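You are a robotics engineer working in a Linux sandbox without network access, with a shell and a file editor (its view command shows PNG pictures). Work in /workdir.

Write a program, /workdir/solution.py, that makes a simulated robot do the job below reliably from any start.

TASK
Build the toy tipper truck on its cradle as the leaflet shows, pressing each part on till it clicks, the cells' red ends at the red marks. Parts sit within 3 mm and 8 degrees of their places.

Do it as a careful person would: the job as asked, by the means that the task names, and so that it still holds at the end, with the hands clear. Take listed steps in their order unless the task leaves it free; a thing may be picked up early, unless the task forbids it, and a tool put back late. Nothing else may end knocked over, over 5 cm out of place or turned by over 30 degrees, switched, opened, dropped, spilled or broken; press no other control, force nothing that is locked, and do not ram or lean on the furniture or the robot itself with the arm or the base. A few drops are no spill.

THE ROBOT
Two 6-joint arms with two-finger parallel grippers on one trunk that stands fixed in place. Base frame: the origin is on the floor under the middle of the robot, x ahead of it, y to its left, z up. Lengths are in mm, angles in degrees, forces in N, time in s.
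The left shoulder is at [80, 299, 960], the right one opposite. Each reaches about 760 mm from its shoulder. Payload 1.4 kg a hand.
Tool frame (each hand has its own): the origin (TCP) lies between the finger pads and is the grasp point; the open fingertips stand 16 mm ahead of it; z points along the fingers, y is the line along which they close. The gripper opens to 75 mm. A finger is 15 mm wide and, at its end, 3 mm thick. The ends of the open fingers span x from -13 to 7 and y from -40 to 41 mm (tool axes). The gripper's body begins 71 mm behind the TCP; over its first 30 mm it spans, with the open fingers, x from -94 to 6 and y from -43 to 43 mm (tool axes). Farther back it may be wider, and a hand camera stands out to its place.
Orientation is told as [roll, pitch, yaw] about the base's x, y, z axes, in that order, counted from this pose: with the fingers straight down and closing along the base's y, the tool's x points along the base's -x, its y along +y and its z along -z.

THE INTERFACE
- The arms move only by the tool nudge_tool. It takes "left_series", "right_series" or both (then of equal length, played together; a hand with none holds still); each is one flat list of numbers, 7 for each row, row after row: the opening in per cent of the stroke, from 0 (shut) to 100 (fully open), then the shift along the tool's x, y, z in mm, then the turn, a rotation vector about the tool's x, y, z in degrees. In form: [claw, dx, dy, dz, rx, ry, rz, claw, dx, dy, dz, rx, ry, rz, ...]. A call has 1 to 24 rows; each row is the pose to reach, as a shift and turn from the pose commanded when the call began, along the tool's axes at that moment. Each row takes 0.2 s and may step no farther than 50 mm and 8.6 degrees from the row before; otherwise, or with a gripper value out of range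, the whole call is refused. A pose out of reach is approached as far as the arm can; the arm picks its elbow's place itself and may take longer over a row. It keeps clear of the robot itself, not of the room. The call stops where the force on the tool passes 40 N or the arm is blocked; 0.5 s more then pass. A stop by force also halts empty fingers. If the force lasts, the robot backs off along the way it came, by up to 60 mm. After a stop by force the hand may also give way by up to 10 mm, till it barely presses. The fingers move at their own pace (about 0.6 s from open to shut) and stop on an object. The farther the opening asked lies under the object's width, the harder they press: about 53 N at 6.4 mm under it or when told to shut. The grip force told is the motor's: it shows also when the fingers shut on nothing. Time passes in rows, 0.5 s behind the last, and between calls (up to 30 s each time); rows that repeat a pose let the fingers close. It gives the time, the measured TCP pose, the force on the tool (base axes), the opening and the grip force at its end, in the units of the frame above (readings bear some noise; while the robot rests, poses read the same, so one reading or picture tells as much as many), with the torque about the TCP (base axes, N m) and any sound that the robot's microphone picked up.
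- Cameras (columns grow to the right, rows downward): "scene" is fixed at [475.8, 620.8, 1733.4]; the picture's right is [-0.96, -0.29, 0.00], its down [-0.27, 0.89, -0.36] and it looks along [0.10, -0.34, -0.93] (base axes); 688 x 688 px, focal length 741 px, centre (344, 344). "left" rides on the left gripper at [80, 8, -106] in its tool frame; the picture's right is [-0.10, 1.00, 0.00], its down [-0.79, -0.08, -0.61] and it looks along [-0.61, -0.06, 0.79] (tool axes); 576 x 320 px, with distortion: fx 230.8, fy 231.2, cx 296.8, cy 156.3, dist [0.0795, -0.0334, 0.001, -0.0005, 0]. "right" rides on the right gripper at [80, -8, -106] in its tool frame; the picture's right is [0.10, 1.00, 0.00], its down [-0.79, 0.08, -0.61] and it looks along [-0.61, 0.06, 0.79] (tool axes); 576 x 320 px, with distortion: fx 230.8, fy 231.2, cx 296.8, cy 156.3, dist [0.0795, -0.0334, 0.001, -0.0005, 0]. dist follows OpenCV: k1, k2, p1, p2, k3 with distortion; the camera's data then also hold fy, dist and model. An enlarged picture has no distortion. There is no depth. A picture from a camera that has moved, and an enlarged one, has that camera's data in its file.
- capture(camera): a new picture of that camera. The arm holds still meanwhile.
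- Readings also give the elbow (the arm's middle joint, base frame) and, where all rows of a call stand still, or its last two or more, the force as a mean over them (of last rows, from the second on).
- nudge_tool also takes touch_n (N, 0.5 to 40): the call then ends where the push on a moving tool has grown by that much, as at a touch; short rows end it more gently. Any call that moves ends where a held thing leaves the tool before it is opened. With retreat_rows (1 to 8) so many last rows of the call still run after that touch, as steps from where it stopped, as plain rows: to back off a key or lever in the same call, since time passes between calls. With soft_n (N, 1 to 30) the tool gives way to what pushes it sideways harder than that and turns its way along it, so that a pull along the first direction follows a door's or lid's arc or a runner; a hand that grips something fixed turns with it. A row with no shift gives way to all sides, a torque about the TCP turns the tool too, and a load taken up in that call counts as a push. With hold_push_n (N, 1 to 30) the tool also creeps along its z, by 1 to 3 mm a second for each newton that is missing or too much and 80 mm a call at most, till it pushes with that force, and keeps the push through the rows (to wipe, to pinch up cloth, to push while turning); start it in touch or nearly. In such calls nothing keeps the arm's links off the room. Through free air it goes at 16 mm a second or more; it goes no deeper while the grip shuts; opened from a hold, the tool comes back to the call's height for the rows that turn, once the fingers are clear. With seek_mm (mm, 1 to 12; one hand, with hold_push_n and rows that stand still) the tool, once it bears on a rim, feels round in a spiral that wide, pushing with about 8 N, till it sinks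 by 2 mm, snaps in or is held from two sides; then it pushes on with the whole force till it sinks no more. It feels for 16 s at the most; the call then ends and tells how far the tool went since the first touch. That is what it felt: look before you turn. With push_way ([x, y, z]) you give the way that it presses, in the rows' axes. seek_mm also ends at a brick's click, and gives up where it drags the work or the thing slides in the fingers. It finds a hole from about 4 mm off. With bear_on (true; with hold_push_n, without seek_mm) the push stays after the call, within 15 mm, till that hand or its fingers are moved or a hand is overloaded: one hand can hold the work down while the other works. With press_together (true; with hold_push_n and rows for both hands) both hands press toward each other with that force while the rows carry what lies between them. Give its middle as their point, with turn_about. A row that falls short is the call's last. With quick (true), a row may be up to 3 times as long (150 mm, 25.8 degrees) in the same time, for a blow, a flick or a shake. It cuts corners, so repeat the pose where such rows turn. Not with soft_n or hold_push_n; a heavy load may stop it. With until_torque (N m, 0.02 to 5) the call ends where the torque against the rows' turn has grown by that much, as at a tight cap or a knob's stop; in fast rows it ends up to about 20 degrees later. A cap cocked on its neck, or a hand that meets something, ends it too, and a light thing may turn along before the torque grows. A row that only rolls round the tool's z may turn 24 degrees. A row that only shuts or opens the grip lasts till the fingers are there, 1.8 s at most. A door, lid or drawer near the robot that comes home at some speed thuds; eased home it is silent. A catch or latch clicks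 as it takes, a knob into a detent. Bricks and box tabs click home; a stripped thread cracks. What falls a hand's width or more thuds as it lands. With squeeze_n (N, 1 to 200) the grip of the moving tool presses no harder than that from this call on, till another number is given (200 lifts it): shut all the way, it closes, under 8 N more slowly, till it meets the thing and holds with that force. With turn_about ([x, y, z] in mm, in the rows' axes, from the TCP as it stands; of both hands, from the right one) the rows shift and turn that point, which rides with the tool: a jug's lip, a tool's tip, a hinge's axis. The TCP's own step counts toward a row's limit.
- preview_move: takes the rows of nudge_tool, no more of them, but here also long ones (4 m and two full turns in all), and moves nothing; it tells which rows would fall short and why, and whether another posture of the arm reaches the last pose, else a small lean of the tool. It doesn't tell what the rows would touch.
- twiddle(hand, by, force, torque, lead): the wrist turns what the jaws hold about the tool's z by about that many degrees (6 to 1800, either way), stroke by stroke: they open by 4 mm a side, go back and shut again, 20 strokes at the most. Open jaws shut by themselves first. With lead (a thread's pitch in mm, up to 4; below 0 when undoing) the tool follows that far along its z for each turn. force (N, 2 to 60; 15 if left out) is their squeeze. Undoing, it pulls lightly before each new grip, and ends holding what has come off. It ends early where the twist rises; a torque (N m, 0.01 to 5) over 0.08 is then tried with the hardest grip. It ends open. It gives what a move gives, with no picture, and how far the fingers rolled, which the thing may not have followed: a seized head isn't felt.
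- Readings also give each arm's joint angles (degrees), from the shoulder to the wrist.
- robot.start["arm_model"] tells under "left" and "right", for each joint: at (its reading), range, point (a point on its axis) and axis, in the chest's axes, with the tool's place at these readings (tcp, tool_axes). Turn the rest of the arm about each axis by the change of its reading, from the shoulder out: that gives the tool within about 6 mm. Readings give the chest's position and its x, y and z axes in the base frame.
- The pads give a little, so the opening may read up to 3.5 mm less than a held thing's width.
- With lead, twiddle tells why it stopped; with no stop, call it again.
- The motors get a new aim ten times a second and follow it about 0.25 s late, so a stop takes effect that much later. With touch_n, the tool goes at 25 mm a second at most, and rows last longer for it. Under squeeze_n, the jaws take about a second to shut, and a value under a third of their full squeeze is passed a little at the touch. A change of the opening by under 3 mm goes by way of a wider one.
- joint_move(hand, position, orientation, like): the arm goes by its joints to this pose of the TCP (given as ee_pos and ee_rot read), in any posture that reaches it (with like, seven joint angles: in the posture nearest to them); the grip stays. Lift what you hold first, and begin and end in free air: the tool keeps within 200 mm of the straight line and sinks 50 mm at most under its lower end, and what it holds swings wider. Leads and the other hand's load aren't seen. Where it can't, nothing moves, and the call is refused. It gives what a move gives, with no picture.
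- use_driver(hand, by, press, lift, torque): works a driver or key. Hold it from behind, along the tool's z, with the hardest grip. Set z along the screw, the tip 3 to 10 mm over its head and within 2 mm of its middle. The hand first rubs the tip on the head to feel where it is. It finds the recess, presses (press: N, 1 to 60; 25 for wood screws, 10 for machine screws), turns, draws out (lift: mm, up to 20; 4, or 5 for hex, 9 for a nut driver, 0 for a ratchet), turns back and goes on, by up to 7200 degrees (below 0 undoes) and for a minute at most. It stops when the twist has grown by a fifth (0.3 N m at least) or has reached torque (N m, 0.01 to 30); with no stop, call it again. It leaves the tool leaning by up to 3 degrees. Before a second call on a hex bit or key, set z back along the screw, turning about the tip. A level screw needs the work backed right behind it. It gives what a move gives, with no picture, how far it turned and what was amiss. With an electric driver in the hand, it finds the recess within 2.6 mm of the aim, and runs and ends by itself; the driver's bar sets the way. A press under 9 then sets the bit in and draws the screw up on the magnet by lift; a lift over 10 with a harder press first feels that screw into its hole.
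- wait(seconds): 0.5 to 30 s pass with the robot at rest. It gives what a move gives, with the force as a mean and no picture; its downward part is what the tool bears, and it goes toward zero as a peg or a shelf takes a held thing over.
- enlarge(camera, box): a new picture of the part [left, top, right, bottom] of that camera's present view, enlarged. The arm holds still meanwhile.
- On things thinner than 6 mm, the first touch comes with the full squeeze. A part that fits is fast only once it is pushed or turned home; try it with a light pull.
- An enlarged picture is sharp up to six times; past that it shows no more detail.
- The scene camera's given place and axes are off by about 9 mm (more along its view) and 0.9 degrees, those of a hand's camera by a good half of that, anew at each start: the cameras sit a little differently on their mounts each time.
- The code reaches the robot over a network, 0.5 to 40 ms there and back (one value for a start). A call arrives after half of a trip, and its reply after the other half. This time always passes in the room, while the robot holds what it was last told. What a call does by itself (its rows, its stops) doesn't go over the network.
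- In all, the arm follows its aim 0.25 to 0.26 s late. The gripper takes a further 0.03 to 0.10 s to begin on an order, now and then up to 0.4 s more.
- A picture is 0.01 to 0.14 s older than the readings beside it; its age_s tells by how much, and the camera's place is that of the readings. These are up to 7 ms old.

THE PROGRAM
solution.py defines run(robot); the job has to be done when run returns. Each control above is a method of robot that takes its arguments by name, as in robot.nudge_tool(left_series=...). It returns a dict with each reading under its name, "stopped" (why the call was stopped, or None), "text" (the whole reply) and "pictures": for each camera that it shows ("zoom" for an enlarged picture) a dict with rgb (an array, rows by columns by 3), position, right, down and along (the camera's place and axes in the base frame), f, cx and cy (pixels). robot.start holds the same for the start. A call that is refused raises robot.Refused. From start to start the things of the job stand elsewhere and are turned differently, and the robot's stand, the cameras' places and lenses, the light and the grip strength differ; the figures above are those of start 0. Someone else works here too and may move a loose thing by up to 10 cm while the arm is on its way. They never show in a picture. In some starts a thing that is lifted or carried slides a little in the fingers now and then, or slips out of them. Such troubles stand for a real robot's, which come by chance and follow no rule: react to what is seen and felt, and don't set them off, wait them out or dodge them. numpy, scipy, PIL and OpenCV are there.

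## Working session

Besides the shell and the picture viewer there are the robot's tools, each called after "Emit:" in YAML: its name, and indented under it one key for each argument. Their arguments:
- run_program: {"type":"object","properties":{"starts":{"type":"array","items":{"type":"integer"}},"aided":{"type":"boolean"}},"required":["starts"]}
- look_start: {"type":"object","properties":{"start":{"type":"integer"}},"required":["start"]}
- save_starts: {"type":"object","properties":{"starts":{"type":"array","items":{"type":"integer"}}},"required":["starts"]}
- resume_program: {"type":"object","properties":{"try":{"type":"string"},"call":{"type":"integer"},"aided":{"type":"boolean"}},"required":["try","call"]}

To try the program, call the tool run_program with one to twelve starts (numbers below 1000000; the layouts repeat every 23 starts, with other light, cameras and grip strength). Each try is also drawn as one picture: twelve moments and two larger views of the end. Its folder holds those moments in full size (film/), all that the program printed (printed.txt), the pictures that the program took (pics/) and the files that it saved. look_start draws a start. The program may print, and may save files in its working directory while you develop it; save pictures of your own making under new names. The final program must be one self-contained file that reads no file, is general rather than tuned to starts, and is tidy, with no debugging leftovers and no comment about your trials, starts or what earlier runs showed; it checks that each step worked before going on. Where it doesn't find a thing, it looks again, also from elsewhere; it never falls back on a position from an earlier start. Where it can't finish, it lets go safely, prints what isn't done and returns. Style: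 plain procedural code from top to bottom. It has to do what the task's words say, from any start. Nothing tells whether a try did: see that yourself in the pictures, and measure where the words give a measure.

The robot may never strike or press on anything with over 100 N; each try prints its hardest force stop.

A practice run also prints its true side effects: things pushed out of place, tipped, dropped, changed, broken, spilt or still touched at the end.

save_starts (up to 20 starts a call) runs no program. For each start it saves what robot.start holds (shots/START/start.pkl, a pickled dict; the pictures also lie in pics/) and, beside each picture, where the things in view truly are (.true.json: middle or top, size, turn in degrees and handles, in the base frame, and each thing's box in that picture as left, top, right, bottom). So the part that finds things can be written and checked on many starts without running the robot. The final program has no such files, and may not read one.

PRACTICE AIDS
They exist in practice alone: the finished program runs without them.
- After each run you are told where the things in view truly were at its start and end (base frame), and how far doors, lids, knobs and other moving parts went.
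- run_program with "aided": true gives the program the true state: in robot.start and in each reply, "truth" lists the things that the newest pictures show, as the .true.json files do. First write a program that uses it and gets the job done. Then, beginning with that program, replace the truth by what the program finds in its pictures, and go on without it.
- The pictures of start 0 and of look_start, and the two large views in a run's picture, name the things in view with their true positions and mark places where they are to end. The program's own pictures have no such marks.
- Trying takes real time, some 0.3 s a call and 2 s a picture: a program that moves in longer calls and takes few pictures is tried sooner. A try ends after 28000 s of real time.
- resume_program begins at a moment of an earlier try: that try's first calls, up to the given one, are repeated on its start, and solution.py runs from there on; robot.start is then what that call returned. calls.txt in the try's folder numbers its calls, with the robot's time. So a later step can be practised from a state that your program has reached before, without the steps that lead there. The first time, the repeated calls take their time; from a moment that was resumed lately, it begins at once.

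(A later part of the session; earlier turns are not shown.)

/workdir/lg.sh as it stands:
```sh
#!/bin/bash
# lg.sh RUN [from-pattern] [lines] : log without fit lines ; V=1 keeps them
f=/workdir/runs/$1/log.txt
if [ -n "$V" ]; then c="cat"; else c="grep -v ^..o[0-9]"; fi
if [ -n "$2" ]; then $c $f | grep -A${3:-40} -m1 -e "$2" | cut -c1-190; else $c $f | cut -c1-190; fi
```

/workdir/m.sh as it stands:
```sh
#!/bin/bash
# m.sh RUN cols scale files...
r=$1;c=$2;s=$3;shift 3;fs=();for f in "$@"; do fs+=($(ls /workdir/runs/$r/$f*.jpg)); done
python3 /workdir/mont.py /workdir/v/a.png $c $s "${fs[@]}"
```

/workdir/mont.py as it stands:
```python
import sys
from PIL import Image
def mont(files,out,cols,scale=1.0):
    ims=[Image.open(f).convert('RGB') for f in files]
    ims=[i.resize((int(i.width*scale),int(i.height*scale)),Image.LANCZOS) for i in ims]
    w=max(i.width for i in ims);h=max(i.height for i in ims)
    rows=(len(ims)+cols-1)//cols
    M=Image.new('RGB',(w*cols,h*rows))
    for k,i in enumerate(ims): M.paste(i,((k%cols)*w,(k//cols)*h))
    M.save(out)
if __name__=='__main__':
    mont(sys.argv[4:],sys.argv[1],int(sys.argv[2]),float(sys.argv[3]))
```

```bash
cd /workdir; cat dev/wrap.py dev/x3.py dev/plans.py dev/f1.py dev/r.py; cat dev/pv.py dev/sm.py
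```

```text
import pickle,time,os,copy
np.set_printoptions(suppress=True,precision=1,linewidth=220)
WB0=shift(601,175.8,748)@turn(z=-135)
DEV=SimpleNamespace(calls=0,pics=0,job=None,overlays=True,verbose=True,last=None,t0=time.time(),truth=None,log=[],quiet=False,cap=1e9)
import builtins
def print(*a,**k):
    s=' '.join(map(str,a))
    if os.path.basename(os.getcwd()).count('_start'):
        open('log.txt','a').write(s+'\n')
        if not s.startswith((' ','==')): builtins.print(f'[{DEV.calls}]',s[:150])
    else: builtins.print(*a,**k)
class Proxy:
    def __init__(s,r): s.r=r;s.start=r.start;s.Refused=r.Refused
    def __getattr__(s,n):
        def f(**k):
            DEV.calls+=1
            if DEV.calls>DEV.cap: DEV.cap=1e9;raise TimeoutError('cap')
            o=getattr(s.r,n)(**k)
            if 'truth' in o: DEV.truth=o['truth']
            t=[l for l in o['text'].split('\n') if not l.startswith(('left_','right_','clock','chest','left joints','right joints','truth','stops so far'))]
            if n not in('enlarge','capture') and (t or o['stopped']): print(f'  [{DEV.calls}]',(' | '.join(t) or o['stopped'])[:400])
            return o
        return f
def overlay(view,items,name,gamma=.7):
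    im=(255*(view.rgb/255.)**gamma).astype(np.uint8)
    for form,pose in items:
        p,a=visible_edges(form,pose,view)
        if len(p)<5: continue
        px,an=image_edges(view,apply(pose,p),a@pose[:3,:3].T);n,m,ap=match_edges(view,px,an)
        for q,ok in zip(px,(abs(m)<1)&(ap<2.5)):
            x,y=int(q[0]),int(q[1]);im[y:y+2,x:x+2]=(0,255,0) if ok else (255,0,255)
    cv2.putText(im,name,(4,14),0,.5,(255,255,0),1);cv2.imwrite(name.split()[0]+'.jpg',im[...,::-1])
_fit=fit
def fit(sights,pose,spread,pivot=None):
    import sys
    t=time.time();r=_fit(sights,pose,spread,pivot);who=sys._getframe(1).f_code.co_name
    if who not in('detect_upright','<listcomp>','best_way_round') and not DEV.quiet:
        DEV.pics+=1;d=gap(r.pose@inv(pose)@(pose if pivot is None else pivot),pose if pivot is None else pivot)
        if DEV.verbose: print(f'  o{DEV.pics:03d} {who} share {r.share:.2f} n {r.count} d {d} {time.time()-t:.1f}s')
        if DEV.overlays: overlay(sights[-1][1],[(sights[-1][0],r.pose)],f'o{DEV.pics:03d} {who} {r.share:.2f}')
    return r
def true_pose(t):
    n=t['name'].split()[-1];K=KINDS[n]
    p=shift(*apply(inv(WB0),t['centre']))@turn(z=t['yaw']+135)@shift(*-(K.low+K.high)/2)
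    return n,p
def show_truth(job,*names):
    DEV.calls+=1;T=job.robot.r.capture(camera='scene').get('truth',[])
    for t in T:
        if t['name'].split()[-1] not in KINDS: continue
        n,p=true_pose(t)
        if n in names: print('  TRUE',n,p[:3,3],wrap(t['yaw']+135),'tilt',t['tilt'])
def snap(job,name,pt=None,w=115):
    c=job.robot.start['pictures']['scene'];d=apply(WB0,tool_pose(job)[:3,3] if pt is None else pt)-c['position']
    x,y=c['cx']+c['f']*(d@c['right'])/(d@c['along']),c['cy']+c['f']*(d@c['down'])/(d@c['along'])
    cv2.imwrite(name+'.jpg',job.robot.enlarge(camera='scene',box=[int(x-w/2),int(y-w/2),int(x+w/2),int(y+w/2)])['pictures']['zoom']['rgb'][...,::-1])
def checkpoint(job,name):
    r=job.robot;job.robot=None;pickle.dump((job,r.start,DEV.calls,DEV.pics),open(f'ck_{name}.pkl','wb'));job.robot=r
    print(f'== CK {name} call {DEV.calls} clock {job.reply["clock"]} real {time.time()-DEV.t0:.0f}')
def restore(robot,path):
    job,start,DEV.calls,DEV.pics=pickle.load(open('/workdir/runs/'+path,'rb'));job.robot=Proxy(robot);job.robot.start=start
    return job
def aided_things(T):
    out=[SimpleNamespace(name='cradle',pose=np.eye(4),fitted=True)]
    for t in T:
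        if t['name'].split()[-1] not in KINDS: continue
        n,p=true_pose(t);p[2,3]=KINDS[n].rest;out.append(SimpleNamespace(name=n,pose=p,fitted=False))
    return out
def traced(name,after):
    f=globals()[name]
    def g(job,*a,**k):
        n=DEV.calls;t=time.time();r=f(job,*a,**k);s=after(job,r,DEV.calls-n,*a)
        if s: print(f' {name}[{DEV.calls}]',s,f'{time.time()-t:.0f}s' if time.time()-t>8 else '')
        return r
    globals()[name]=g
def gdesc(G):
    z=G[:3,2];y=G[:3,1];az=np.degrees(np.arctan2(-y[0],y[1]));return f'N {apply(G,[6.5,0,16])} az {az:.0f} tilt {np.degrees(np.arctan2(z[0]*np.cos(np.radians(az))+z[1]*np.sin(np.radians(az)),-z[2])):.0f}'
traced('choose_grip',lambda job,r,n,t,s:f'{t.name} at {middle_of(t)} h {heading(t.pose):.0f} up {t.pose[2,:3]}: '+(gdesc(r[0]) if lie_of(t)==UPRIGHT else 'W '+gdesc(t.pose@r[0]))+f' lie {r[2]}')
traced('grasp',lambda job,r,n,t,G,w,s:f'{r} width {job.width} '+(f'in hand {to_six(job.in_hand@G)} q {job.joints}' if r else ''))
traced('lift',lambda job,r,n:n>1 and 'drawn out')
traced('draw_near',lambda job,r,n:'done')
traced('set_down',lambda job,r,n,s,l:f'{l} tool {gdesc(tool_pose(job))}')
traced('offer',lambda job,r,n,s,a:f'{n} calls aside {a} miss {gap(r[0],tool_pose(job))} q {job.joints}')
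traced('press',lambda job,r,n,g,l,f:DEV.verbose and f'F {np.array(f)} off {-gap(g,tool_pose(job))}')
traced("press_home",lambda job,r,n,s,g,l:f'clicked {job.clicked}')
traced('how_far_out',lambda job,r,n,s:f'{r:.1f}')
traced('poke',lambda job,r,n,s,t:f'clicked {job.clicked}')
traced('squeeze_on',lambda job,r,n,s,t:f'{n} calls clicked {job.clicked} {gdesc(tool_pose(job))} q {job.joints}')
traced('review',lambda job,r,n,t:f'lost {t.lost} off {min((gap(t.pose,seat_pose(s)) for s in seats_for(job,t)),key=length)}')
traced('go_in',lambda job,r,n,s,g,l:f'off {-gap(g,tool_pose(job))[:3]}')
def true_rel(job,name):
    DEV.calls+=1;T=[(true_pose(t),t['tilt']) for t in job.robot.r.capture(camera='scene').get('truth',[]) if t['name'].split()[-1] in KINDS]
    c=[(p,k) for (n,p),k in T if n=='chassis']
    if c: print('  TRUE chassis',to_six(c[0][0])[[0,1,2,5]],c[0][1],[(n,str(to_six(inv(c[0][0])@p)[[0,1,2,5]]),k) for (n,p),k in T if n==name and p[2,3]>35])
_mount=mount
def mount(job,t):
    try: _mount(job,t)
    finally:
        if job.robot.start.get('truth'): true_rel(job,t.name)
        checkpoint(job,t.name+str(sum(o.fitted and o.name==t.name for o in job.things)))
def part(job,n,k=0): return [t for t in job.things if t.name==n][k]
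_bw=best_way_round
def best_way_round(view,name,pose,spread):
    r=_bw(view,name,pose,spread);print(f' spot {name} {r[0]:.2f} {r[1][:2,3]} h {heading(r[1]):.0f}');return r
_run=run
_ready=get_ready
def get_ready(job): _ready(job);checkpoint(job,'ready')
def resume(robot,path):
    job=restore(robot,path);take_readings(job,robot.start)
    try: build_truck(job)
    except Trouble as e: print(e)
    leave(job)

def whats_true(job,name):
    if not job.robot.start.get('truth'): return []
    DEV.calls+=1;T=[t for t in job.robot.r.capture(camera='scene').get('truth',[])+(DEV.truth or []) if t['name'].endswith(name)]
    return sorted({(tuple(apply(inv(WB0),t['centre']).round().tolist()),round(wrap(t['yaw']+135)),t['tilt']) for t in T})
_seek=seek
def seek(job,t,seats):
    t0=time.time();_seek(job,t,seats)
    print(f'  SEEK[{DEV.calls}] {t.name} lost {t.lost} at {middle_of(t)} up {t.pose[2,:3]} h {heading(t.pose):.0f} {time.time()-t0:.0f}s TRUE',[w for w in whats_true(job,t.name) if all(length(middle_of(o)-w[0])>9 for o in others(job,t) if o.name==t.name)])
    checkpoint(job,f'seek{DEV.calls}')
_ch=changes
def changes(job,view):
    R=_ch(job,view);im=view.rgb.copy()
    for p in R:
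        cv2.drawContours(im,cv2.findContours(p.astype(np.uint8),cv2.RETR_LIST,cv2.CHAIN_APPROX_NONE)[0],-1,(255,0,255),1)
    cv2.imwrite(f'ch{DEV.calls:04d}.jpg',im[...,::-1]);print(' changes',[int(p.sum()) for p in R]);return R
_sf=spot_fallen
def spot_fallen(job,view,thing,ground,poses):
    t=time.time();DEV.quiet=True;R=_sf(job,view,thing,ground,poses);DEV.quiet=False
    if R:
        print(f' spot_fallen[{DEV.calls}]',[f'{s:.2f} {apply(p,KINDS[thing.name].middle).round()} {p[2,:3]}' for s,p in R[:2]])
        overlay(view,[(KINDS[thing.name].form,R[0][1])],f'sf{DEV.calls:04d} {R[0][0]:.2f}')
    return R
_lo=look_over
def look_over(job,thing):
    DEV.over=_lo(job,thing);print(' look_over',gdesc(tool_pose(job)));return DEV.over
_ms=make_sure
def make_sure(job,close,thing,ground,guesses):
    t=time.time();_ff=fit_fallen
    def ff(job,view,name,pose,ground,spread):
        DEV.quiet=True;r=_ff(job,view,name,pose,ground,spread)
        if spread[2]==4: print(f'  o0 second {r[0]:.2f} {apply(r[1],KINDS[name].middle).round()} {r[1][2,:3]} h {heading(r[1]):.0f}')
        return r
    globals()['fit_fallen']=ff
    try: s,p=_ms(job,close,thing,ground,guesses)
    finally: globals()['fit_fallen']=_ff;DEV.quiet=False
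    r=job.robot;job.robot=None;b=job.before;job.before=None
    pickle.dump((job,close,DEV.over,thing,guesses,DEV.truth),open(f'ms{DEV.calls:04d}.pk','wb'));job.robot=r;job.before=b
    print(f' make_sure[{DEV.calls}] {s:.2f} {apply(p,KINDS[thing.name].middle).round()} up {p[2,:3]} {time.time()-t:.0f}s')
    overlay(DEV.over,[(KINDS[thing.name].form,p)],f'ms{DEV.calls:04d} {s:.2f}')
    return s,p
SEED=1
PLANS={}
import traceback
START=int(os.path.basename(os.getcwd()).split('_start')[-1]) if '_start' in os.getcwd() else -1
PLAN=PLANS.get(START,{})
DEV.mode=None;DEV.rng=np.random.default_rng(START%1000+7*SEED)
def force_drop(job,where):
    t=job.held
    if t and DEV.mode==where:
        DEV.mode=None;print(f'FORCED DROP {t.name} {where} at',middle_of(new_thing(t.name,tool_pose(job)@job.in_hand)))
        job.robot.nudge_tool(left_series=[min(100,(job.width+9)/.75),0,0,0,0,0,0]*2) if job.width>20 else job.robot.nudge_tool(left_series=[(job.width+9)/.75,0,0,0,0,0,0]*2)
        jaws(job,0)
_offer=offer
def offer(job,seat,aside):
    DEV.offering=True
    try: r=_offer(job,seat,aside)
    finally: DEV.offering=False
    force_drop(job,'seat');return r
DEV.offering=False
_approach=approach
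def approach(job,goal,offset):
    force_drop(job,'lift')
    if job.held and DEV.offering and DEV.mode=='way':
        mid=(reach(job,shift(z=25)@goal)[0]+raised(job,job.joints,50))/2;travel(job,mid);force_drop(job,'way')
    _approach(job,goal,offset)
    if job.held and DEV.offering:
        force_drop(job,'above')
        if DEV.mode=='near':
            travel(job,reach(job,shift(*DEV.rng.uniform((-18,-28,4),(18,6,15)))@tool_pose(job),job.joints)[0]);force_drop(job,'near')
def build_truck(job):
    for name in PLAN.get('parts',PARTS):
        name,_,DEV.mode=name.partition(':')
        if DEV.calls>PLAN.get('cap',1400): break
        DEV.cap=DEV.calls+PLAN.get('each',380)
        loose = [thing for thing in job.things if thing.name == name and not thing.fitted and not getattr(thing,'skip',0)]
        t=min(loose, key=lambda thing: np.inf if thing.lost else thing.pose[:2, 3] @ [1, 0.7])
        try: mount(job,t)
        except Exception as e:
            DEV.cap=1e9;print('FAILED',name,repr(e));t.skip=1
            if not isinstance(e,(Trouble,TimeoutError)): print(' '+traceback.format_exc())
            if not PLAN and isinstance(e,(Trouble,TimeoutError)): raise Trouble('stop')
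            job.held=None;job.clicked=False
            with suppress(Trouble): recover(job,[])
            w=[w for w in whats_true(job,t.name) if all(length(middle_of(o)-w[0])>9 for o in others(job,t) if o.name==t.name)]
            if w: t.pose,t.lost=shift(*w[0][0])@turn(z=w[0][1])@turn(x=w[0][2]-90*(name=='wheel'))@shift(*-KINDS[name].middle),False
            if name=='chassis': break
        DEV.cap=1e9
_cg=choose_grip
def choose_grip(job,t,seats):
    try: return _cg(job,t,seats)
    except Trouble:
        checkpoint(job,f'stuck{DEV.calls}');t.stuck=getattr(t,'stuck',0)+1
        if t.stuck>3: raise TimeoutError('stuck')
        raise
_ph=press_home
def press_home(job,s,g,l):
    if DEV.mode=='soft': s=SimpleNamespace(**{**vars(s),'most':3})
    _ph(job,s,g,l)
def run(robot): _run(Proxy(robot))
exec(open('/workdir/dev/sm.py').read())
import json,glob,os
from PIL import Image
def load2(p):
    job,start,_,_=pickle.load(open('/workdir/runs/'+p,'rb'));job.robot=SimpleNamespace(start=start);job.side=getattr(job,"side","left");return job
def picmap(run):
    c=[int(l.split()[0]) for l in open(f'/workdir/runs/{run}/calls.txt') if 'enlarge' in l]
    p=sorted(glob.glob(f'/workdir/runs/{run}/pics/*_zoom.png'),key=lambda f:int(os.path.basename(f).split('_')[0]))
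    return dict(zip(c,p))
def getview(job,f,width=60,side='left'):
    d=json.load(open(f[:-3]+'json'));d['rgb']=np.array(Image.open(f).convert('RGB'))
    scene=d['rgb'].shape[0]==d['rgb'].shape[1]
    v=make_view(d,job.balance['scene' if scene else [k for k in job.balance if k!='scene'][0]])
    if scene: v.pose=job.scene;v.hand=(hand_shape(width),shift(0,0,-900));v.blockers=[];return v
    st=job.robot.start
    eye0=inv(shift(*st[side+'_ee_pos'])@turn(*st[side+'_ee_rot'])@turn(y=180))@make_view(st['pictures'][side]).pose
    read=v.pose@inv(eye0)
    near=np.array([0.,40,70,40,90,0]);o=read[:3,3]-150*read[:3,2]-job.arm.points[0];near[0]=-np.degrees(np.arctan2(o[1],o[0]))*job.arm.axes[0,2]*-1
    job.joints=solve(job.arm,read,near)[0];tool=tool_pose(job)
    v.pose=tool@job.eye;v.hand=(hand_shape(width),tool);v.blockers=[v.hand];return v
def draw(view,form,pose,k=1):
    im=(255*(view.rgb/255.)**.7).astype(np.uint8);im=cv2.resize(im,None,fx=k,fy=k,interpolation=cv2.INTER_CUBIC)
    p,a=visible_edges(form,pose,view)
    px,an=image_edges(view,apply(pose,p),a@pose[:3,:3].T);n,m,ap=match_edges(view,px,an)
    for q,ok in zip(px*k,(abs(m)<1)&(ap<2.5)):
        x,y=int(q[0]),int(q[1]);im[y:y+2,x:x+2]=(0,255,0) if ok else (255,0,255)
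    return im[...,::-1]
def grid(ims,cols,name='/workdir/v/a.png'):
    h=max(i.shape[0] for i in ims);w=max(i.shape[1] for i in ims)
    ims=[np.pad(i,((0,h-i.shape[0]),(0,w-i.shape[1]),(0,0))) for i in ims];ims+=[np.zeros_like(ims[0])]*(-len(ims)%cols)
    cv2.imwrite(name,np.vstack([np.hstack(ims[k:k+cols]) for k in range(0,len(ims),cols)]))
import sys,pickle,time,subprocess
sys.path.insert(0,'/workdir')
src=''.join(open(f).read() for f in sorted(__import__('glob').glob('/workdir/src/*.py')))
exec(src)
np.set_printoptions(suppress=True,precision=1,linewidth=200)
def load(p):
    job,start,_,_=pickle.load(open('/workdir/runs/'+p,'rb'))
    for t in job.things: t.holder=KINDS[t.name].rest>0 if not hasattr(t,'holder') else t.holder
    return job
def gdesc(G):
    z=G[:3,2];y=G[:3,1];az=np.degrees(np.arctan2(-y[0],y[1]));return f'N {apply(G,[6.5,0,16])} az {az:.0f} tilt {np.degrees(np.arctan2(z[0]*np.cos(np.radians(az))+z[1]*np.sin(np.radians(az)),-z[2])):.0f} yz {y[2]:.2f}'
_load=load
def load(p):
    job=_load(p)
    if not hasattr(job,'side'): job.side='left'
    return job
```

```bash
cd /workdir; V=1 ./lg.sh 043_start22 "CK ready" 150
```

```text
== CK ready call 51 clock 58.1 real 145
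 choose_grip[55] chassis at [ 23.8 -86.5  17. ] h -8 up [0. 0. 1.]: N [50. -0.  8.] az 180 tilt 38 lie None 
  o007 locate share 0.27 n 1132 d [-24.    5.2   1.   -0.6   0.2   0. ] 0.5s
  o008 locate share 0.22 n 1022 d [-12.    3.4   1.   -0.3   0.1  -0.2] 0.3s
 grasp[60] False width 69.9  16s
 choose_grip[60] chassis at [ -0.2 -81.3  17. ] h -8 up [-0. -0.  1.]: N [50. -0.  8.] az 180 tilt 38 lie None 
  o009 locate share 0.51 n 1225 d [-4.6 -0.3  1.  -0.1 -0.4  0.2] 0.4s
  o010 locate share 0.26 n 1077 d [-6.8 -0.5  3.4  0.7 -0.8 -0.9] 0.3s
  o011 locate share 0.45 n 1086 d [ 1.9  0.6  0.7 -0.1  0.  -0.2] 0.4s
  o012 locate share 0.26 n 769 d [-6.6  2.9 -1.3  0.1 -1.4 -1. ] 0.3s
 grasp[69] True width 52.8 in hand [ 0.8 -0.  -0.2  0.   0.  -0. ] q [ 19.   42.4 100.5  15.2 122.1  51.3] 20s
  o013 locate share 0.46 n 1239 d [-0.1  0.   0.2 -0.3  0.   0. ] 0.2s
  o014 locate share 0.46 n 1236 d [-0.1  0.   0.2 -0.3  0.   0. ] 0.4s
  o015 locate_hand share 0.51 n 243 d [-0.7 -0.7  1.3 -0.1 -0.   0.1] 0.2s
  o016 locate share 0.43 n 1052 d [-0.1 -0.  -0.  -0.  -0.   0. ] 0.2s
  o017 locate share 0.43 n 1048 d [-0.2 -0.  -0.  -0.  -0.   0. ] 0.4s
  o018 locate_hand share 0.49 n 204 d [ 0.1  0.   0.1 -0.  -0.  -0. ] 0.1s
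  o019 locate share 0.45 n 1090 d [-0.1  0.  -0.  -0.  -0.  -0. ] 0.2s
  o020 locate share 0.45 n 1090 d [-0.1  0.  -0.  -0.  -0.  -0. ] 0.4s
  o021 locate_hand share 0.50 n 221 d [ 1.7  0.6 -0.6 -0.  -0.1 -0.2] 0.1s
  o022 locate share 0.46 n 1126 d [ 0.1  0.   0.  -0.  -0.   0. ] 0.3s
  o023 locate share 0.46 n 1119 d [ 0.   0.1  0.  -0.  -0.   0. ] 0.4s
  o024 locate_hand share 0.53 n 225 d [-0.   0.1  0.2  0.  -0.  -0. ] 0.1s
 offer[87] 16 calls aside [0. 0. 0.] miss [-1.   0.6  1.1  0.2  0.2 -0.1] q [ 24.9  56.6  59.6  50.1 126.8  67. ] 61s
 go_in[88] off [ 0.1 -0.  -0. ] 
 press[89] F [ 0.   0.  -3.3] off [ 0.8 -0.2 -0.4 -0.2 -0.2  0. ] 
 press[90] F [ 0.   0.  -6.6] off [ 1.4 -0.3 -0.8 -0.2 -0.2 -0. ] 
 press_home[90] clicked False 
  o025 locate share 0.44 n 725 d [ 0.  -0.  -0.1 -0.  -0.1 -0. ] 0.2s
  o026 locate share 0.44 n 725 d [ 0.  -0.  -0.1  0.  -0.2 -0. ] 0.2s
  o027 how_far_out share 0.58 n 190 d [ 0.8 -0.4 -0.5 -0.6 -0.4 -0. ] 0.1s
 how_far_out[91] 0.6 
  o028 locate_hand share 0.63 n 165 d [-1.  -0.1  0.1  0.  -0.1  0.1] 0.2s
  o029 locate share 0.50 n 1221 d [ 1.   0.   0.1 -0.5 -0.  -0.1] 0.5s
 review[97] lost False off [ 1.   0.   0.1 -0.5 -0.  -0.1] 
== CK chassis1 call 97 clock 120.8 real 281
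 choose_grip[101] axle at [  19.2 -177.4    7. ] h 68 up [0. 0. 1.]: N [-6.   0.   8.5] az -0 tilt 28 lie None 
  o030 locate share 0.47 n 275 d [ 2.  -0.8 -0.2  0.   0.1 -0. ] 0.3s
  o031 locate share 0.53 n 284 d [ 0.2 -3.3  1.6 -0.3 -0.   1.1] 0.3s
  o032 locate share 0.57 n 278 d [-0.1 -0.8  1.6 -0.1  0.1  0. ] 0.3s
 grasp[114] True width 28.5 in hand [-1.   0.  -1.   0.   0.1  0. ] q [ -4.5  37.3 105.4  29.5  65.3 -65.4] 29s
  o033 locate share 0.59 n 314 d [ 0.3  0.4  0.2 -0.3 -0.3  0.2] 0.2s
  o034 locate share 0.65 n 307 d [ 1.1  3.1 -1.4 -0.2 -0.3  0.5] 0.2s
  o035 locate_hand share 0.49 n 956 d [-1.1 -0.4 -0.5 -0.1 -0.1  0. ] 0.2s
  o036 locate_truck share 0.49 n 763 d [ 0. -0.  0. -0.  0.  0.] 0.1s
  o037 locate share 0.51 n 236 d [-0.1  0.1  0.1 -0.  -0.5 -0. ] 0.1s
  o038 locate share 0.54 n 224 d [-2.6 -0.1 -3.1 -0.1  8.   0.1] 0.2s
  o039 locate_hand share 0.55 n 1333 d [-0.1  0.  -0.1 -0.  -0.  -0. ] 0.2s
  o040 locate_truck share 0.53 n 1155 d [ 0. -0.  0.  0. -0. -0.] 0.2s
  o041 locate share 0.54 n 227 d [ 0.1  0.   0.   0.1 -0.2  0. ] 0.1s
  o042 locate share 0.54 n 230 d [ 0.6 -0.   0.3  0.1 -0.5  0.2] 0.4s
  o043 locate_hand share 0.52 n 1387 d [ 0.7  0.6  0.3  0.1  0.1 -0. ] 0.2s
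  o044 locate_truck share 0.55 n 1207 d [-0.  0. -0. -0.  0.  0.] 0.2s
  o045 locate share 0.59 n 260 d [ 0.   0.1 -0.   0.1 -0.  -0. ] 0.2s
  o046 locate share 0.58 n 261 d [ 0.   0.  -0.   0.2 -0.1 -0.2] 0.3s
  o047 locate_hand share 0.51 n 1598 d [-0.2 -0.1 -0.1 -0.  -0.  -0. ] 0.2s
  o048 locate_truck share 0.54 n 1393 d [-0.1  0.  -0.   0.  -0.  -0. ] 0.2s
  o049 locate share 0.61 n 277 d [ 0.  -0.1  0.1 -0.  -0.1 -0. ] 0.2s
  o050 locate share 0.61 n 277 d [ 0.1 -0.1  0.1  0.  -0.1 -0.1] 0.3s
  o051 locate_hand share 0.53 n 1588 d [ 0.6  0.  -0.2 -0.  -0.   0. ] 0.3s
  o052 locate_truck share 0.56 n 1376 d [-0. -0.  0. -0.  0.  0.] 0.2s
 offer[131] 15 calls aside [0. 0. 0.] miss [ 0.4  0.2 -1.8  0.1  0.1  0.2] q [ 23.8  60.4  48.   62.7 118.7  67.7] 63s
 go_in[132] off [-1.6 -0.3 15.4] 
 press[133] F [ 0.   0.  -3.3] off [-1.1 -0.2  1.3 -0.2  1.2 -0.1] 
 press[134] F [ 0.   0.  -6.6] off [-1.  -0.6  1.4 -0.2  1.2 -0.2] 
 press_home[134] clicked False 
  o053 locate share 0.51 n 184 d [ 0.1 -0.   0.   0.   0.2 -0. ] 0.1s
  o054 locate share 0.53 n 184 d [ 0.6 -0.1  0.2  0.   0.5 -0.1] 0.2s
  o055 how_far_out share 0.48 n 1160 d [-1.1 -1.3 -0.8 -0.2 -0.3  0.2] 0.2s
 how_far_out[135] 16.2 
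  o056 locate share 0.61 n 268 d [-0.1 -0.  -0.  -0.1  0.2 -0. ] 0.2s
  o057 locate share 0.61 n 262 d [-2.3 -0.3 -2.9 -0.2  9.2  0.1] 0.3s
  o058 locate_hand share 0.51 n 1526 d [-2.3 -0.8  0.2  0.   0.   0.2] 0.2s
  o059 locate_truck share 0.55 n 1287 d [-0.1  0.  -0.   0.  -0.  -0. ] 0.2s
  o060 locate share 0.56 n 257 d [ 0.   0.   0.   0.1 -0.   0. ] 0.2s
  o061 locate share 0.56 n 257 d [ 0.1  0.   0.   0.1 -0.  -0.2] 0.3s
  o062 locate_hand share 0.53 n 1520 d [ 2.   0.9 -0.1 -0.  -0.  -0.3] 0.3s
  o063 locate_truck share 0.55 n 1349 d [-0.  0. -0.  0. -0. -0.] 0.2s
  o064 locate share 0.59 n 267 d [ 0.   0.   0.   0.  -0.1 -0. ] 0.1s
  o065 locate share 0.60 n 268 d [ 0.2  0.   0.1  0.  -0.1 -0. ] 0.2s
  o066 locate_hand share 0.51 n 1581 d [ 0.2  0.1 -0.3  0.  -0.1  0.1] 0.2s
  o067 locate_truck share 0.53 n 1377 d [-0. -0.  0. -0.  0.  0.] 0.2s
 offer[142] 6 calls aside [ 1.2 -0.1  0. ] miss [ 0.3  0.3 -1.8  0.   0.   0.1] q [ 23.8  60.4  48.   62.8 118.4  67.9] 24s
 go_in[143] off [-1.9 -0.4 15.7] 
 press[144] F [ 0.   0.  -3.3] off [-2.  -0.3  1.7 -0.1  1.3  0.1] 
 press[145] F [ 0.   0.  -6.6] off [-1.1 -0.2  0.7 -0.2  1.2  0. ] 
 press_home[145] clicked False 
  o068 locate share 0.48 n 185 d [ 0.   0.  -0.   0.   0.2  0. ] 0.1s
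  o069 locate share 0.48 n 184 d [-0.2  0.1 -0.2  0.1  0.9 -0. ] 0.2s
  o070 how_far_out share 0.48 n 1167 d [-0.3 -1.2 -1.  -0.3 -0.2  0.2] 0.3s
 how_far_out[146] 16.3 
  o071 locate share 0.58 n 269 d [-0.  -0.1 -0.  -0.   0.1  0. ] 0.1s
  o072 locate share 0.58 n 269 d [-0.2 -0.1 -0.1 -0.1  0.2 -0. ] 0.2s
  o073 locate_hand share 0.50 n 1548 d [-2.  -0.4  1.3  0.1  0.1  0.2] 0.2s
  o074 locate_truck share 0.53 n 1310 d [-0.1  0.  -0.  -0.   0.   0. ] 0.2s
  o075 locate share 0.58 n 261 d [-0. -0.  0. -0.  0. -0.] 0.2s
  o076 locate share 0.58 n 260 d [-0.2  0.  -0.1  0.   0.1 -0.2] 0.2s
  o077 locate_hand share 0.53 n 1550 d [ 0.9 -0.1 -1.5 -0.1 -0.1 -0.1] 0.2s
  o078 locate_truck share 0.56 n 1389 d [-0.  0. -0. -0.  0.  0.] 0.2s
  o079 locate share 0.59 n 265 d [ 0.   0.1 -0.   0.   0.  -0. ] 0.2s
  o080 locate share 0.59 n 265 d [ 0.   0.1 -0.   0.1  0.  -0.2] 0.3s
  o081 locate_hand share 0.54 n 1565 d [-0.2 -0.4  0.1 -0.1  0.   0. ] 0.2s
  o082 locate_truck share 0.56 n 1352 d [-0.  0. -0.  0. -0. -0.] 0.2s
  o083 locate share 0.55 n 266 d [-0.  -0.1  0.   0.1  0.1  0. ] 0.1s
  o084 locate share 0.57 n 258 d [-1.9 -0.3 -2.8 -0.3  9.3  0.7] 0.2s
  o085 locate_hand share 0.55 n 1559 d [ 0.2  0.3 -0.   0.  -0.  -0. ] 0.2s
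  o086 locate_truck share 0.56 n 1356 d [-0.  0. -0.  0. -0. -0.] 0.2s
 offer[164] 17 calls aside [-1.2  0.1  0. ] miss [-0.7 -0.  -1.8 -0.1  0.1  0.1] q [ 23.4  61.1  46.7  63.5 117.9  67.7] 70s
 go_in[165] off [ 0.4  0.  15.7] 
 press[166] F [ 0.   0.  -3.3] off [ 0.7  0.1  1.7  0.   0.7 -0.1] 
 press[167] F [ 0.   0.  -6.6] off [ 1.1  0.2  0.8 -0.3  0.5 -0.2] 
 press_home[167] clicked False 
  o087 locate share 0.50 n 184 d [ 0.   0.1  0.  -0.   0.2 -0. ] 0.2s
  o088 locate share 0.51 n 183 d [-0.1  0.1 -0.1  0.   0.6 -0.1] 0.2s
  o089 how_far_out share 0.50 n 1151 d [ 0.1 -0.8 -1.  -0.2 -0.3  0. ] 0.3s
 how_far_out[168] 16.4 
  o090 locate share 0.62 n 269 d [-0.  -0.1 -0.  -0.   0.  -0. ] 0.2s
  o091 locate share 0.61 n 269 d [-0.2 -0.1 -0.1  0.1  0.1 -0.3] 0.3s
  o092 locate_hand share 0.58 n 1552 d [-1.2 -0.1  0.6  0.1  0.   0.1] 0.2s
  o093 locate_truck share 0.60 n 1324 d [-0.  0. -0.  0. -0. -0.] 0.2s
  o094 locate share 0.59 n 257 d [-0.  -0.   0.   0.   0.1 -0. ] 0.2s
  o095 locate share 0.59 n 257 d [-0.  -0.  -0.   0.2  0.2 -0.3] 0.3s
  o096 locate_hand share 0.54 n 1518 d [ 1.9  0.5 -0.6 -0.1 -0.1 -0.1] 0.3s
  o097 locate_truck share 0.56 n 1366 d [-0. -0. -0. -0.  0.  0.] 0.2s
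  o098 locate share 0.59 n 266 d [-0.  0. -0. -0.  0. -0.] 0.2s
  o099 locate share 0.59 n 266 d [-0.2  0.  -0.1  0.1  0.1 -0.1] 0.3s
  o100 locate_hand share 0.56 n 1565 d [ 0.5  0.1  0.  -0.1  0.  -0.1] 0.2s
  o101 locate_truck share 0.58 n 1370 d [-0.  0. -0.  0. -0. -0.] 0.2s
 offer[178] 9 calls aside [0.1 1.2 0. ] miss [-0.1 -0.3 -1.5  0.  -0.6  0. ] q [ 23.7  61.6  45.7  64.1 118.2  68.1] 37s
 go_in[179] off [-1.1  0.2 15.9] 
 press[180] F [ 0.   0.  -3.3] off [-0.8  0.2  1.4 -0.1  1.2  0.1] 
 press[181] F [ 0.   0.  -6.6] off [-0.2  0.2  1.  -0.1  1.1 -0.1] 
 press_home[181] clicked False 
  o102 locate share 0.50 n 184 d [ 0.   0.  -0.   0.   0.2 -0. ] 0.1s
  o103 locate share 0.51 n 184 d [-0.1  0.  -0.1  0.1  0.8 -0.1] 0.2s
  o104 how_far_out share 0.52 n 1148 d [-0.2 -0.9 -0.7 -0.1 -0.3  0.1] 0.2s
 how_far_out[182] 16.4 
  o105 locate share 0.60 n 268 d [-0.1 -0.1 -0.  -0.1 -0.  -0. ] 0.2s
  o106 locate share 0.64 n 261 d [-1.6 -0.2 -2.6 -0.4  9.   0.5] 0.3s
  o107 locate_hand share 0.56 n 1545 d [-2.1 -0.6  1.1  0.1  0.1  0.2] 0.2s
  o108 locate_truck share 0.58 n 1309 d [-0.  0. -0. -0.  0.  0.] 0.2s
  o109 locate share 0.55 n 257 d [ 0.  -0.   0.   0.1  0.1  0. ] 0.1s
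  o110 locate share 0.55 n 251 d [-1.5 -0.3 -2.7 -0.2  9.1  0.4] 0.2s
  o111 locate_hand share 0.54 n 1528 d [ 1.3 -0.1 -0.9 -0.1 -0.1 -0.1] 0.2s
  o112 locate_truck share 0.55 n 1375 d [-0.  0. -0.  0. -0. -0.] 0.2s
 offer[187] 4 calls aside [-0.1 -1.2  0. ] miss [ 0.4 -0.3 -1.7 -0.2 -0.2 -0.1] q [ 23.3  61.   46.7  63.8 117.5  67.9] 15s
 go_in[188] off [-1.2  0.7 15.4] 
 press[189] F [ 0.   0.  -3.3] off [-0.8  1.   1.4 -0.3  1.2  0.1] 
 press[190] F [ 0.   0.  -6.6] off [ 0.8  0.8  1.2 -0.1  1.1 -0. ] 
 press_home[190] clicked False 
  o113 locate share 0.45 n 184 d [-0.   0.1  0.   0.   0.1 -0. ] 0.1s
```

```bash
cd /workdir; ./m.sh 043_start22 3 0.8 o007 o009 o010 o011 o012 o051 o053 o055 o047; ls runs/043_start22/film | head -20; ./lg.sh 043_start22 "go_in.188" 75 | cut -c1-170
```

```text
00_0s.png
01_46s.png
02_92s.png
03_155s.png
04_249s.png
05_393s.png
06_541s.png
07_748s.png
08_925s.png
09_1142s.png
10_1335s.png
11_1590s.png
 go_in[188] off [-1.2  0.7 15.4] 
 press[189] F [ 0.   0.  -3.3] off [-0.8  1.   1.4 -0.3  1.2  0.1] 
 press[190] F [ 0.   0.  -6.6] off [ 0.8  0.8  1.2 -0.1  1.1 -0. ] 
 press_home[190] clicked False 
 how_far_out[191] 16.2 
 offer[198] 6 calls aside [ 2.5 -0.1  0. ] miss [-0.2  0.2 -1.7 -0.  -0.   0.1] q [ 23.7  61.3  46.2  64.4 117.3  68.1] 23s
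 go_in[199] off [ 0.3 -0.1  3.3] 
  [200] heard: snap
 press[200] F [ 0.   0.  -3.3] off [ 0.9 -0.4  0.3 -0.2  0.  -0.2] 
 press_home[200] clicked True 
== CK axle1 call 203 clock 280.8 real 637
 choose_grip[207] gearbox at [ -82.  -180.    11.6] h 82 up [0. 0. 1.]: N [-6.   0.  12.5] az -0 tilt 20 lie (0, 0) 
 grasp[216] True width 25.3 in hand [-3.7  0.  -3.4  0.  -0.3  0. ] q [-10.2  53.   74.9  46.8  73.6 -60.5] 22s
 go_in[225] off [ 1.2 -0.6 -0.1] 
 press[226] F [ 0.  0. -2.] off [ 1.  -0.5 -0.4 -0.3 -0.1 -0.1] 
 set_down[229] (0, 0) tool N [  32.7 -166.4   50.4] az -120 tilt 20 42s
 choose_grip[229] gearbox at [  21.3 -182.3   11.6] h -120 up [0. 0. 1.]: N [-1.   0.  12.5] az 180 tilt 48 lie None 
 grasp[241] True width 24.6 in hand [-0.4  0.  -1.7 -0.  -1.8 -0. ] q [-11.6  42.  103.2  33.6  43.1 -80.6] 28s
 offer[263] 20 calls aside [0. 0. 0.] miss [ -0.5  -1.1 -11.2   0.3  -1.3  -0.1] q [ 16.   69.3  34.2  52.1 131.1  53.4] 84s
 go_in[264] off [ 1.3  2.1 24.6] 
 press[265] F [ 0.   0.  -3.3] off [ 1.5  2.2  1.8 -0.5  1.8 -0.2] 
 press[266] F [ 0.   0.  -6.6] off [ 2.1  1.9  0.8 -0.8  1.5 -0.1] 
 press_home[266] clicked False 
 how_far_out[267] 26.4 
 offer[283] 15 calls aside [ 1.2 -0.1  0. ] miss [  0.2  -1.  -11.2  -0.2  -1.9  -0.4] q [ 16.   68.1  36.9  50.3 131.   53.4] 55s
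 go_in[284] off [ 0.3  1.8 24.8] 
 press[285] F [ 0.   0.  -3.3] off [ 0.4  2.   2.  -0.3  1.8  0.1] 
 press[286] F [ 0.   0.  -6.6] off [ 0.8  1.7  0.9 -0.4  1.8  0. ] 
 press_home[286] clicked False 
 how_far_out[287] 26.5 
 offer[317] 29 calls aside [-1.2  0.1  0. ] miss [ -2.4  -4.1 -11.7  -0.   -1.2   0.4] q [ 15.8  69.6  33.6  51.9 129.6  52.5] 100s
 go_in[318] off [ 3.2  4.8 25.3] 
 press[319] F [ 0.   0.  -3.3] off [ 3.7  5.   1.9 -0.3  2.  -0.4] 
 press[320] F [ 0.   0.  -6.6] off [ 3.6  4.6  1.  -0.2  1.4 -0.5] 
 press_home[320] clicked False 
 how_far_out[321] 27.0 
 offer[351] 29 calls aside [0.1 1.2 0. ] miss [  9.6  -2.2 -17.3  -1.1  -2.8  -1.2] q [ 15.3  69.9  32.3  51.4 130.2  52.9] 114s
 go_in[352] off [-12.7   3.3  30.7] 
 press[353] F [ 0.   0.  -3.3] off [-11.    4.5   2.3   1.2   3.4   1.6] 
 press[354] F [ 0.   0.  -6.6] off [-10.1   3.8   0.6   1.3   3.1   1.4] 
 press_home[354] clicked False 
 how_far_out[355] 36.0 
 offer[389] 33 calls aside [-0.1 -1.2  0. ] miss [  7.    0.1 -17.4  -0.8  -2.6  -1.2] q [ 15.2  67.6  36.6  49.8 129.7  52.4] 110s
 go_in[390] off [-10.7   3.2  31.3] 
 press[391] F [ 0.   0.  -3.3] off [-9.8  3.3  2.1  1.   3.6  1.4] 
 press[392] F [ 0.   0.  -6.6] off [-9.   2.8  0.7  0.7  3.3  1.4] 
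 press_home[392] clicked False 
 how_far_out[393] 35.0 
 offer[409] 15 calls aside [ 2.5 -0.2  0. ] miss [-0.4 -0.5 -2.6 -0.1  0.2  0.2] q [ 15.6  68.1  37.7  49.7 127.9  52.3] 49s
 go_in[410] off [ 0.8 -1.2  8. ] 
  [411] heard: snap
 press[411] F [ 0.   0.  -3.3] off [ 3.4 -1.7 -3.9 -0.7 -0.1  0.1] 
 press_home[411] clicked True 
== CK gearbox1 call 414 clock 630.1 real 1327
 choose_grip[418] cell at [ 173.5 -162.3   12.5] h -0 up [0. 0. 1.]: N [ 5.  -0.  -3.5] az 180 tilt 36 lie None 
 grasp[428] True width 12.7 in hand [ 0.9  0.  -1.4 -0.   0.2  0. ] q [ 34.9  27.2 125.4  21.3 126.9  79.3] 18s
 offer[439] 9 calls aside [0. 0. 0.] miss [-0.1  0.7  0.1  0.1  0.1 -0.1] q [ 22.4  55.   63.5  42.6 131.9  61.7] 26s
 go_in[440] off [-1.6  1.6  4.8] 
 press[441] F [ 0  0 -1] off [-1.5  2.1  4.7  0.7  0.7  0.1] 
 press[442] F [ 2  0 -2] off [ 2.2  4.3  3.4  0.5  0.3 -0.2] 
 press[443] F [ 5  0 -2] off [ 4.   4.3  2.9  0.4 -0.  -0.4] 
 press[444] F [ 4  0 -3] off [ 4.1  0.6  1.3 -0.6  0.9 -0.3] 
 press[445] F [ 0.   0.  -3.3] off [ 0.  -1.2  1.4 -0.8  1.1  0.2] 
  [446] heard: snap
 press[446] F [ 0.   0.  -6.6] off [ 0.6 -1.7 -1.2 -0.9  0.8  0.1] 
 press_home[446] clicked True 
== CK cell1 call 449 clock 678.8 real 1402
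 choose_grip[453] cell at [ 173.4 -123.6   12.5] h -0 up [0. 0. 1.]: N [ 5.  -0.  -3.5] az 180 tilt 20 lie (0, 0) 
 grasp[463] True width 13.1 in hand [ 0.4  0.  -1.4 -0.   0.3 -0. ] q [ 28.1  33.7 110.5  31.3 110.3  74.2] 18s
 go_in[472] off [0.2 0.3 3.9] 
 press[473] F [ 0.  0. -2.] off [-0.4  0.6  3.6  0.1  0.  -0.1] 
 set_down[476] (0, 0) tool N [ 167.3 -120.5   53.8] az -0 tilt 21 39s
 choose_grip[476] cell at [ 171.8 -120.6   12.5] h 180 up [-0.  0.  1.]: N [-5.   0.  -3.5] az -0 tilt 44 lie None 
 grasp[488] True width 13.1 in hand [-0.2  0.  -1.3  0.   0.3  0. ] q [ 40.1  34.8 115.2  26.5 135.5  85.2] 27s
 offer[502] 12 calls aside [0. 0. 0.] miss [-0.5 -0.2 -0.2 -0.1  0.1  0.2] q [ 25.6  58.2  61.1  38.6 139.8  61.5] 51s
 go_in[503] off [-0.1  1.1  4.8] 
```

View /workdir/v/a.png

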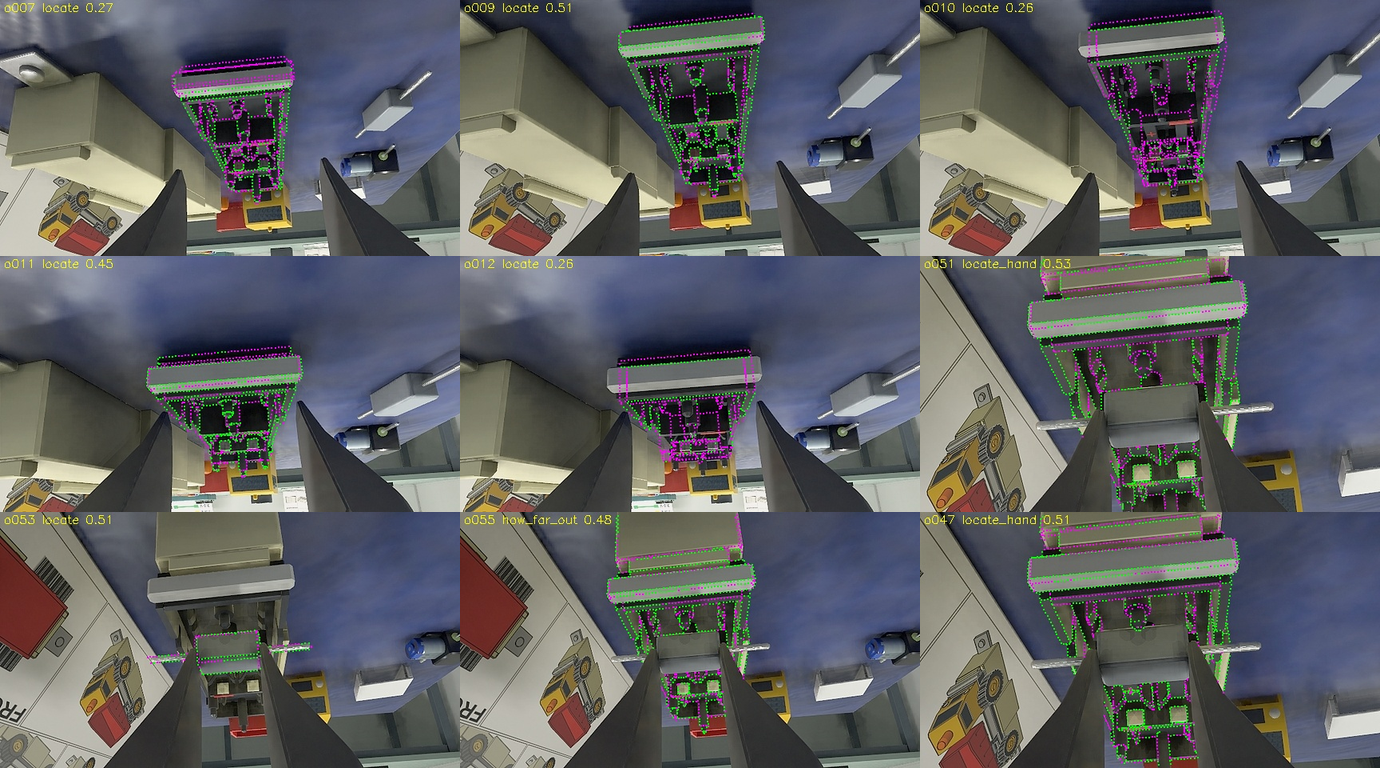

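```bash
cd /workdir; sed -n 128,136p runs/043_start22/calls.txt | cut -c1-400; sed -n 196,201p runs/043_start22/calls.txt | cut -c1-400; python3 mont.py v/a.png 2 1.0 runs/043_start22/film/03* runs/043_start22/film/04* runs/043_start22/film/05* runs/043_start22/film/06*
```

```text
128 174.0 s nudge_tool
129 174.0 s enlarge
130 177.2 s nudge_tool
131 177.2 s enlarge
132 179.7 s nudge_tool
133 180.4 s nudge_tool
134 181.2 s nudge_tool
135 181.3 s enlarge
136 183.0 s nudge_tool
196 272.0 s nudge_tool
197 274.1 s nudge_tool
198 274.1 s enlarge
199 276.5 s nudge_tool
200 277.2 s nudge_tool
201 278.0 s nudge_tool
```

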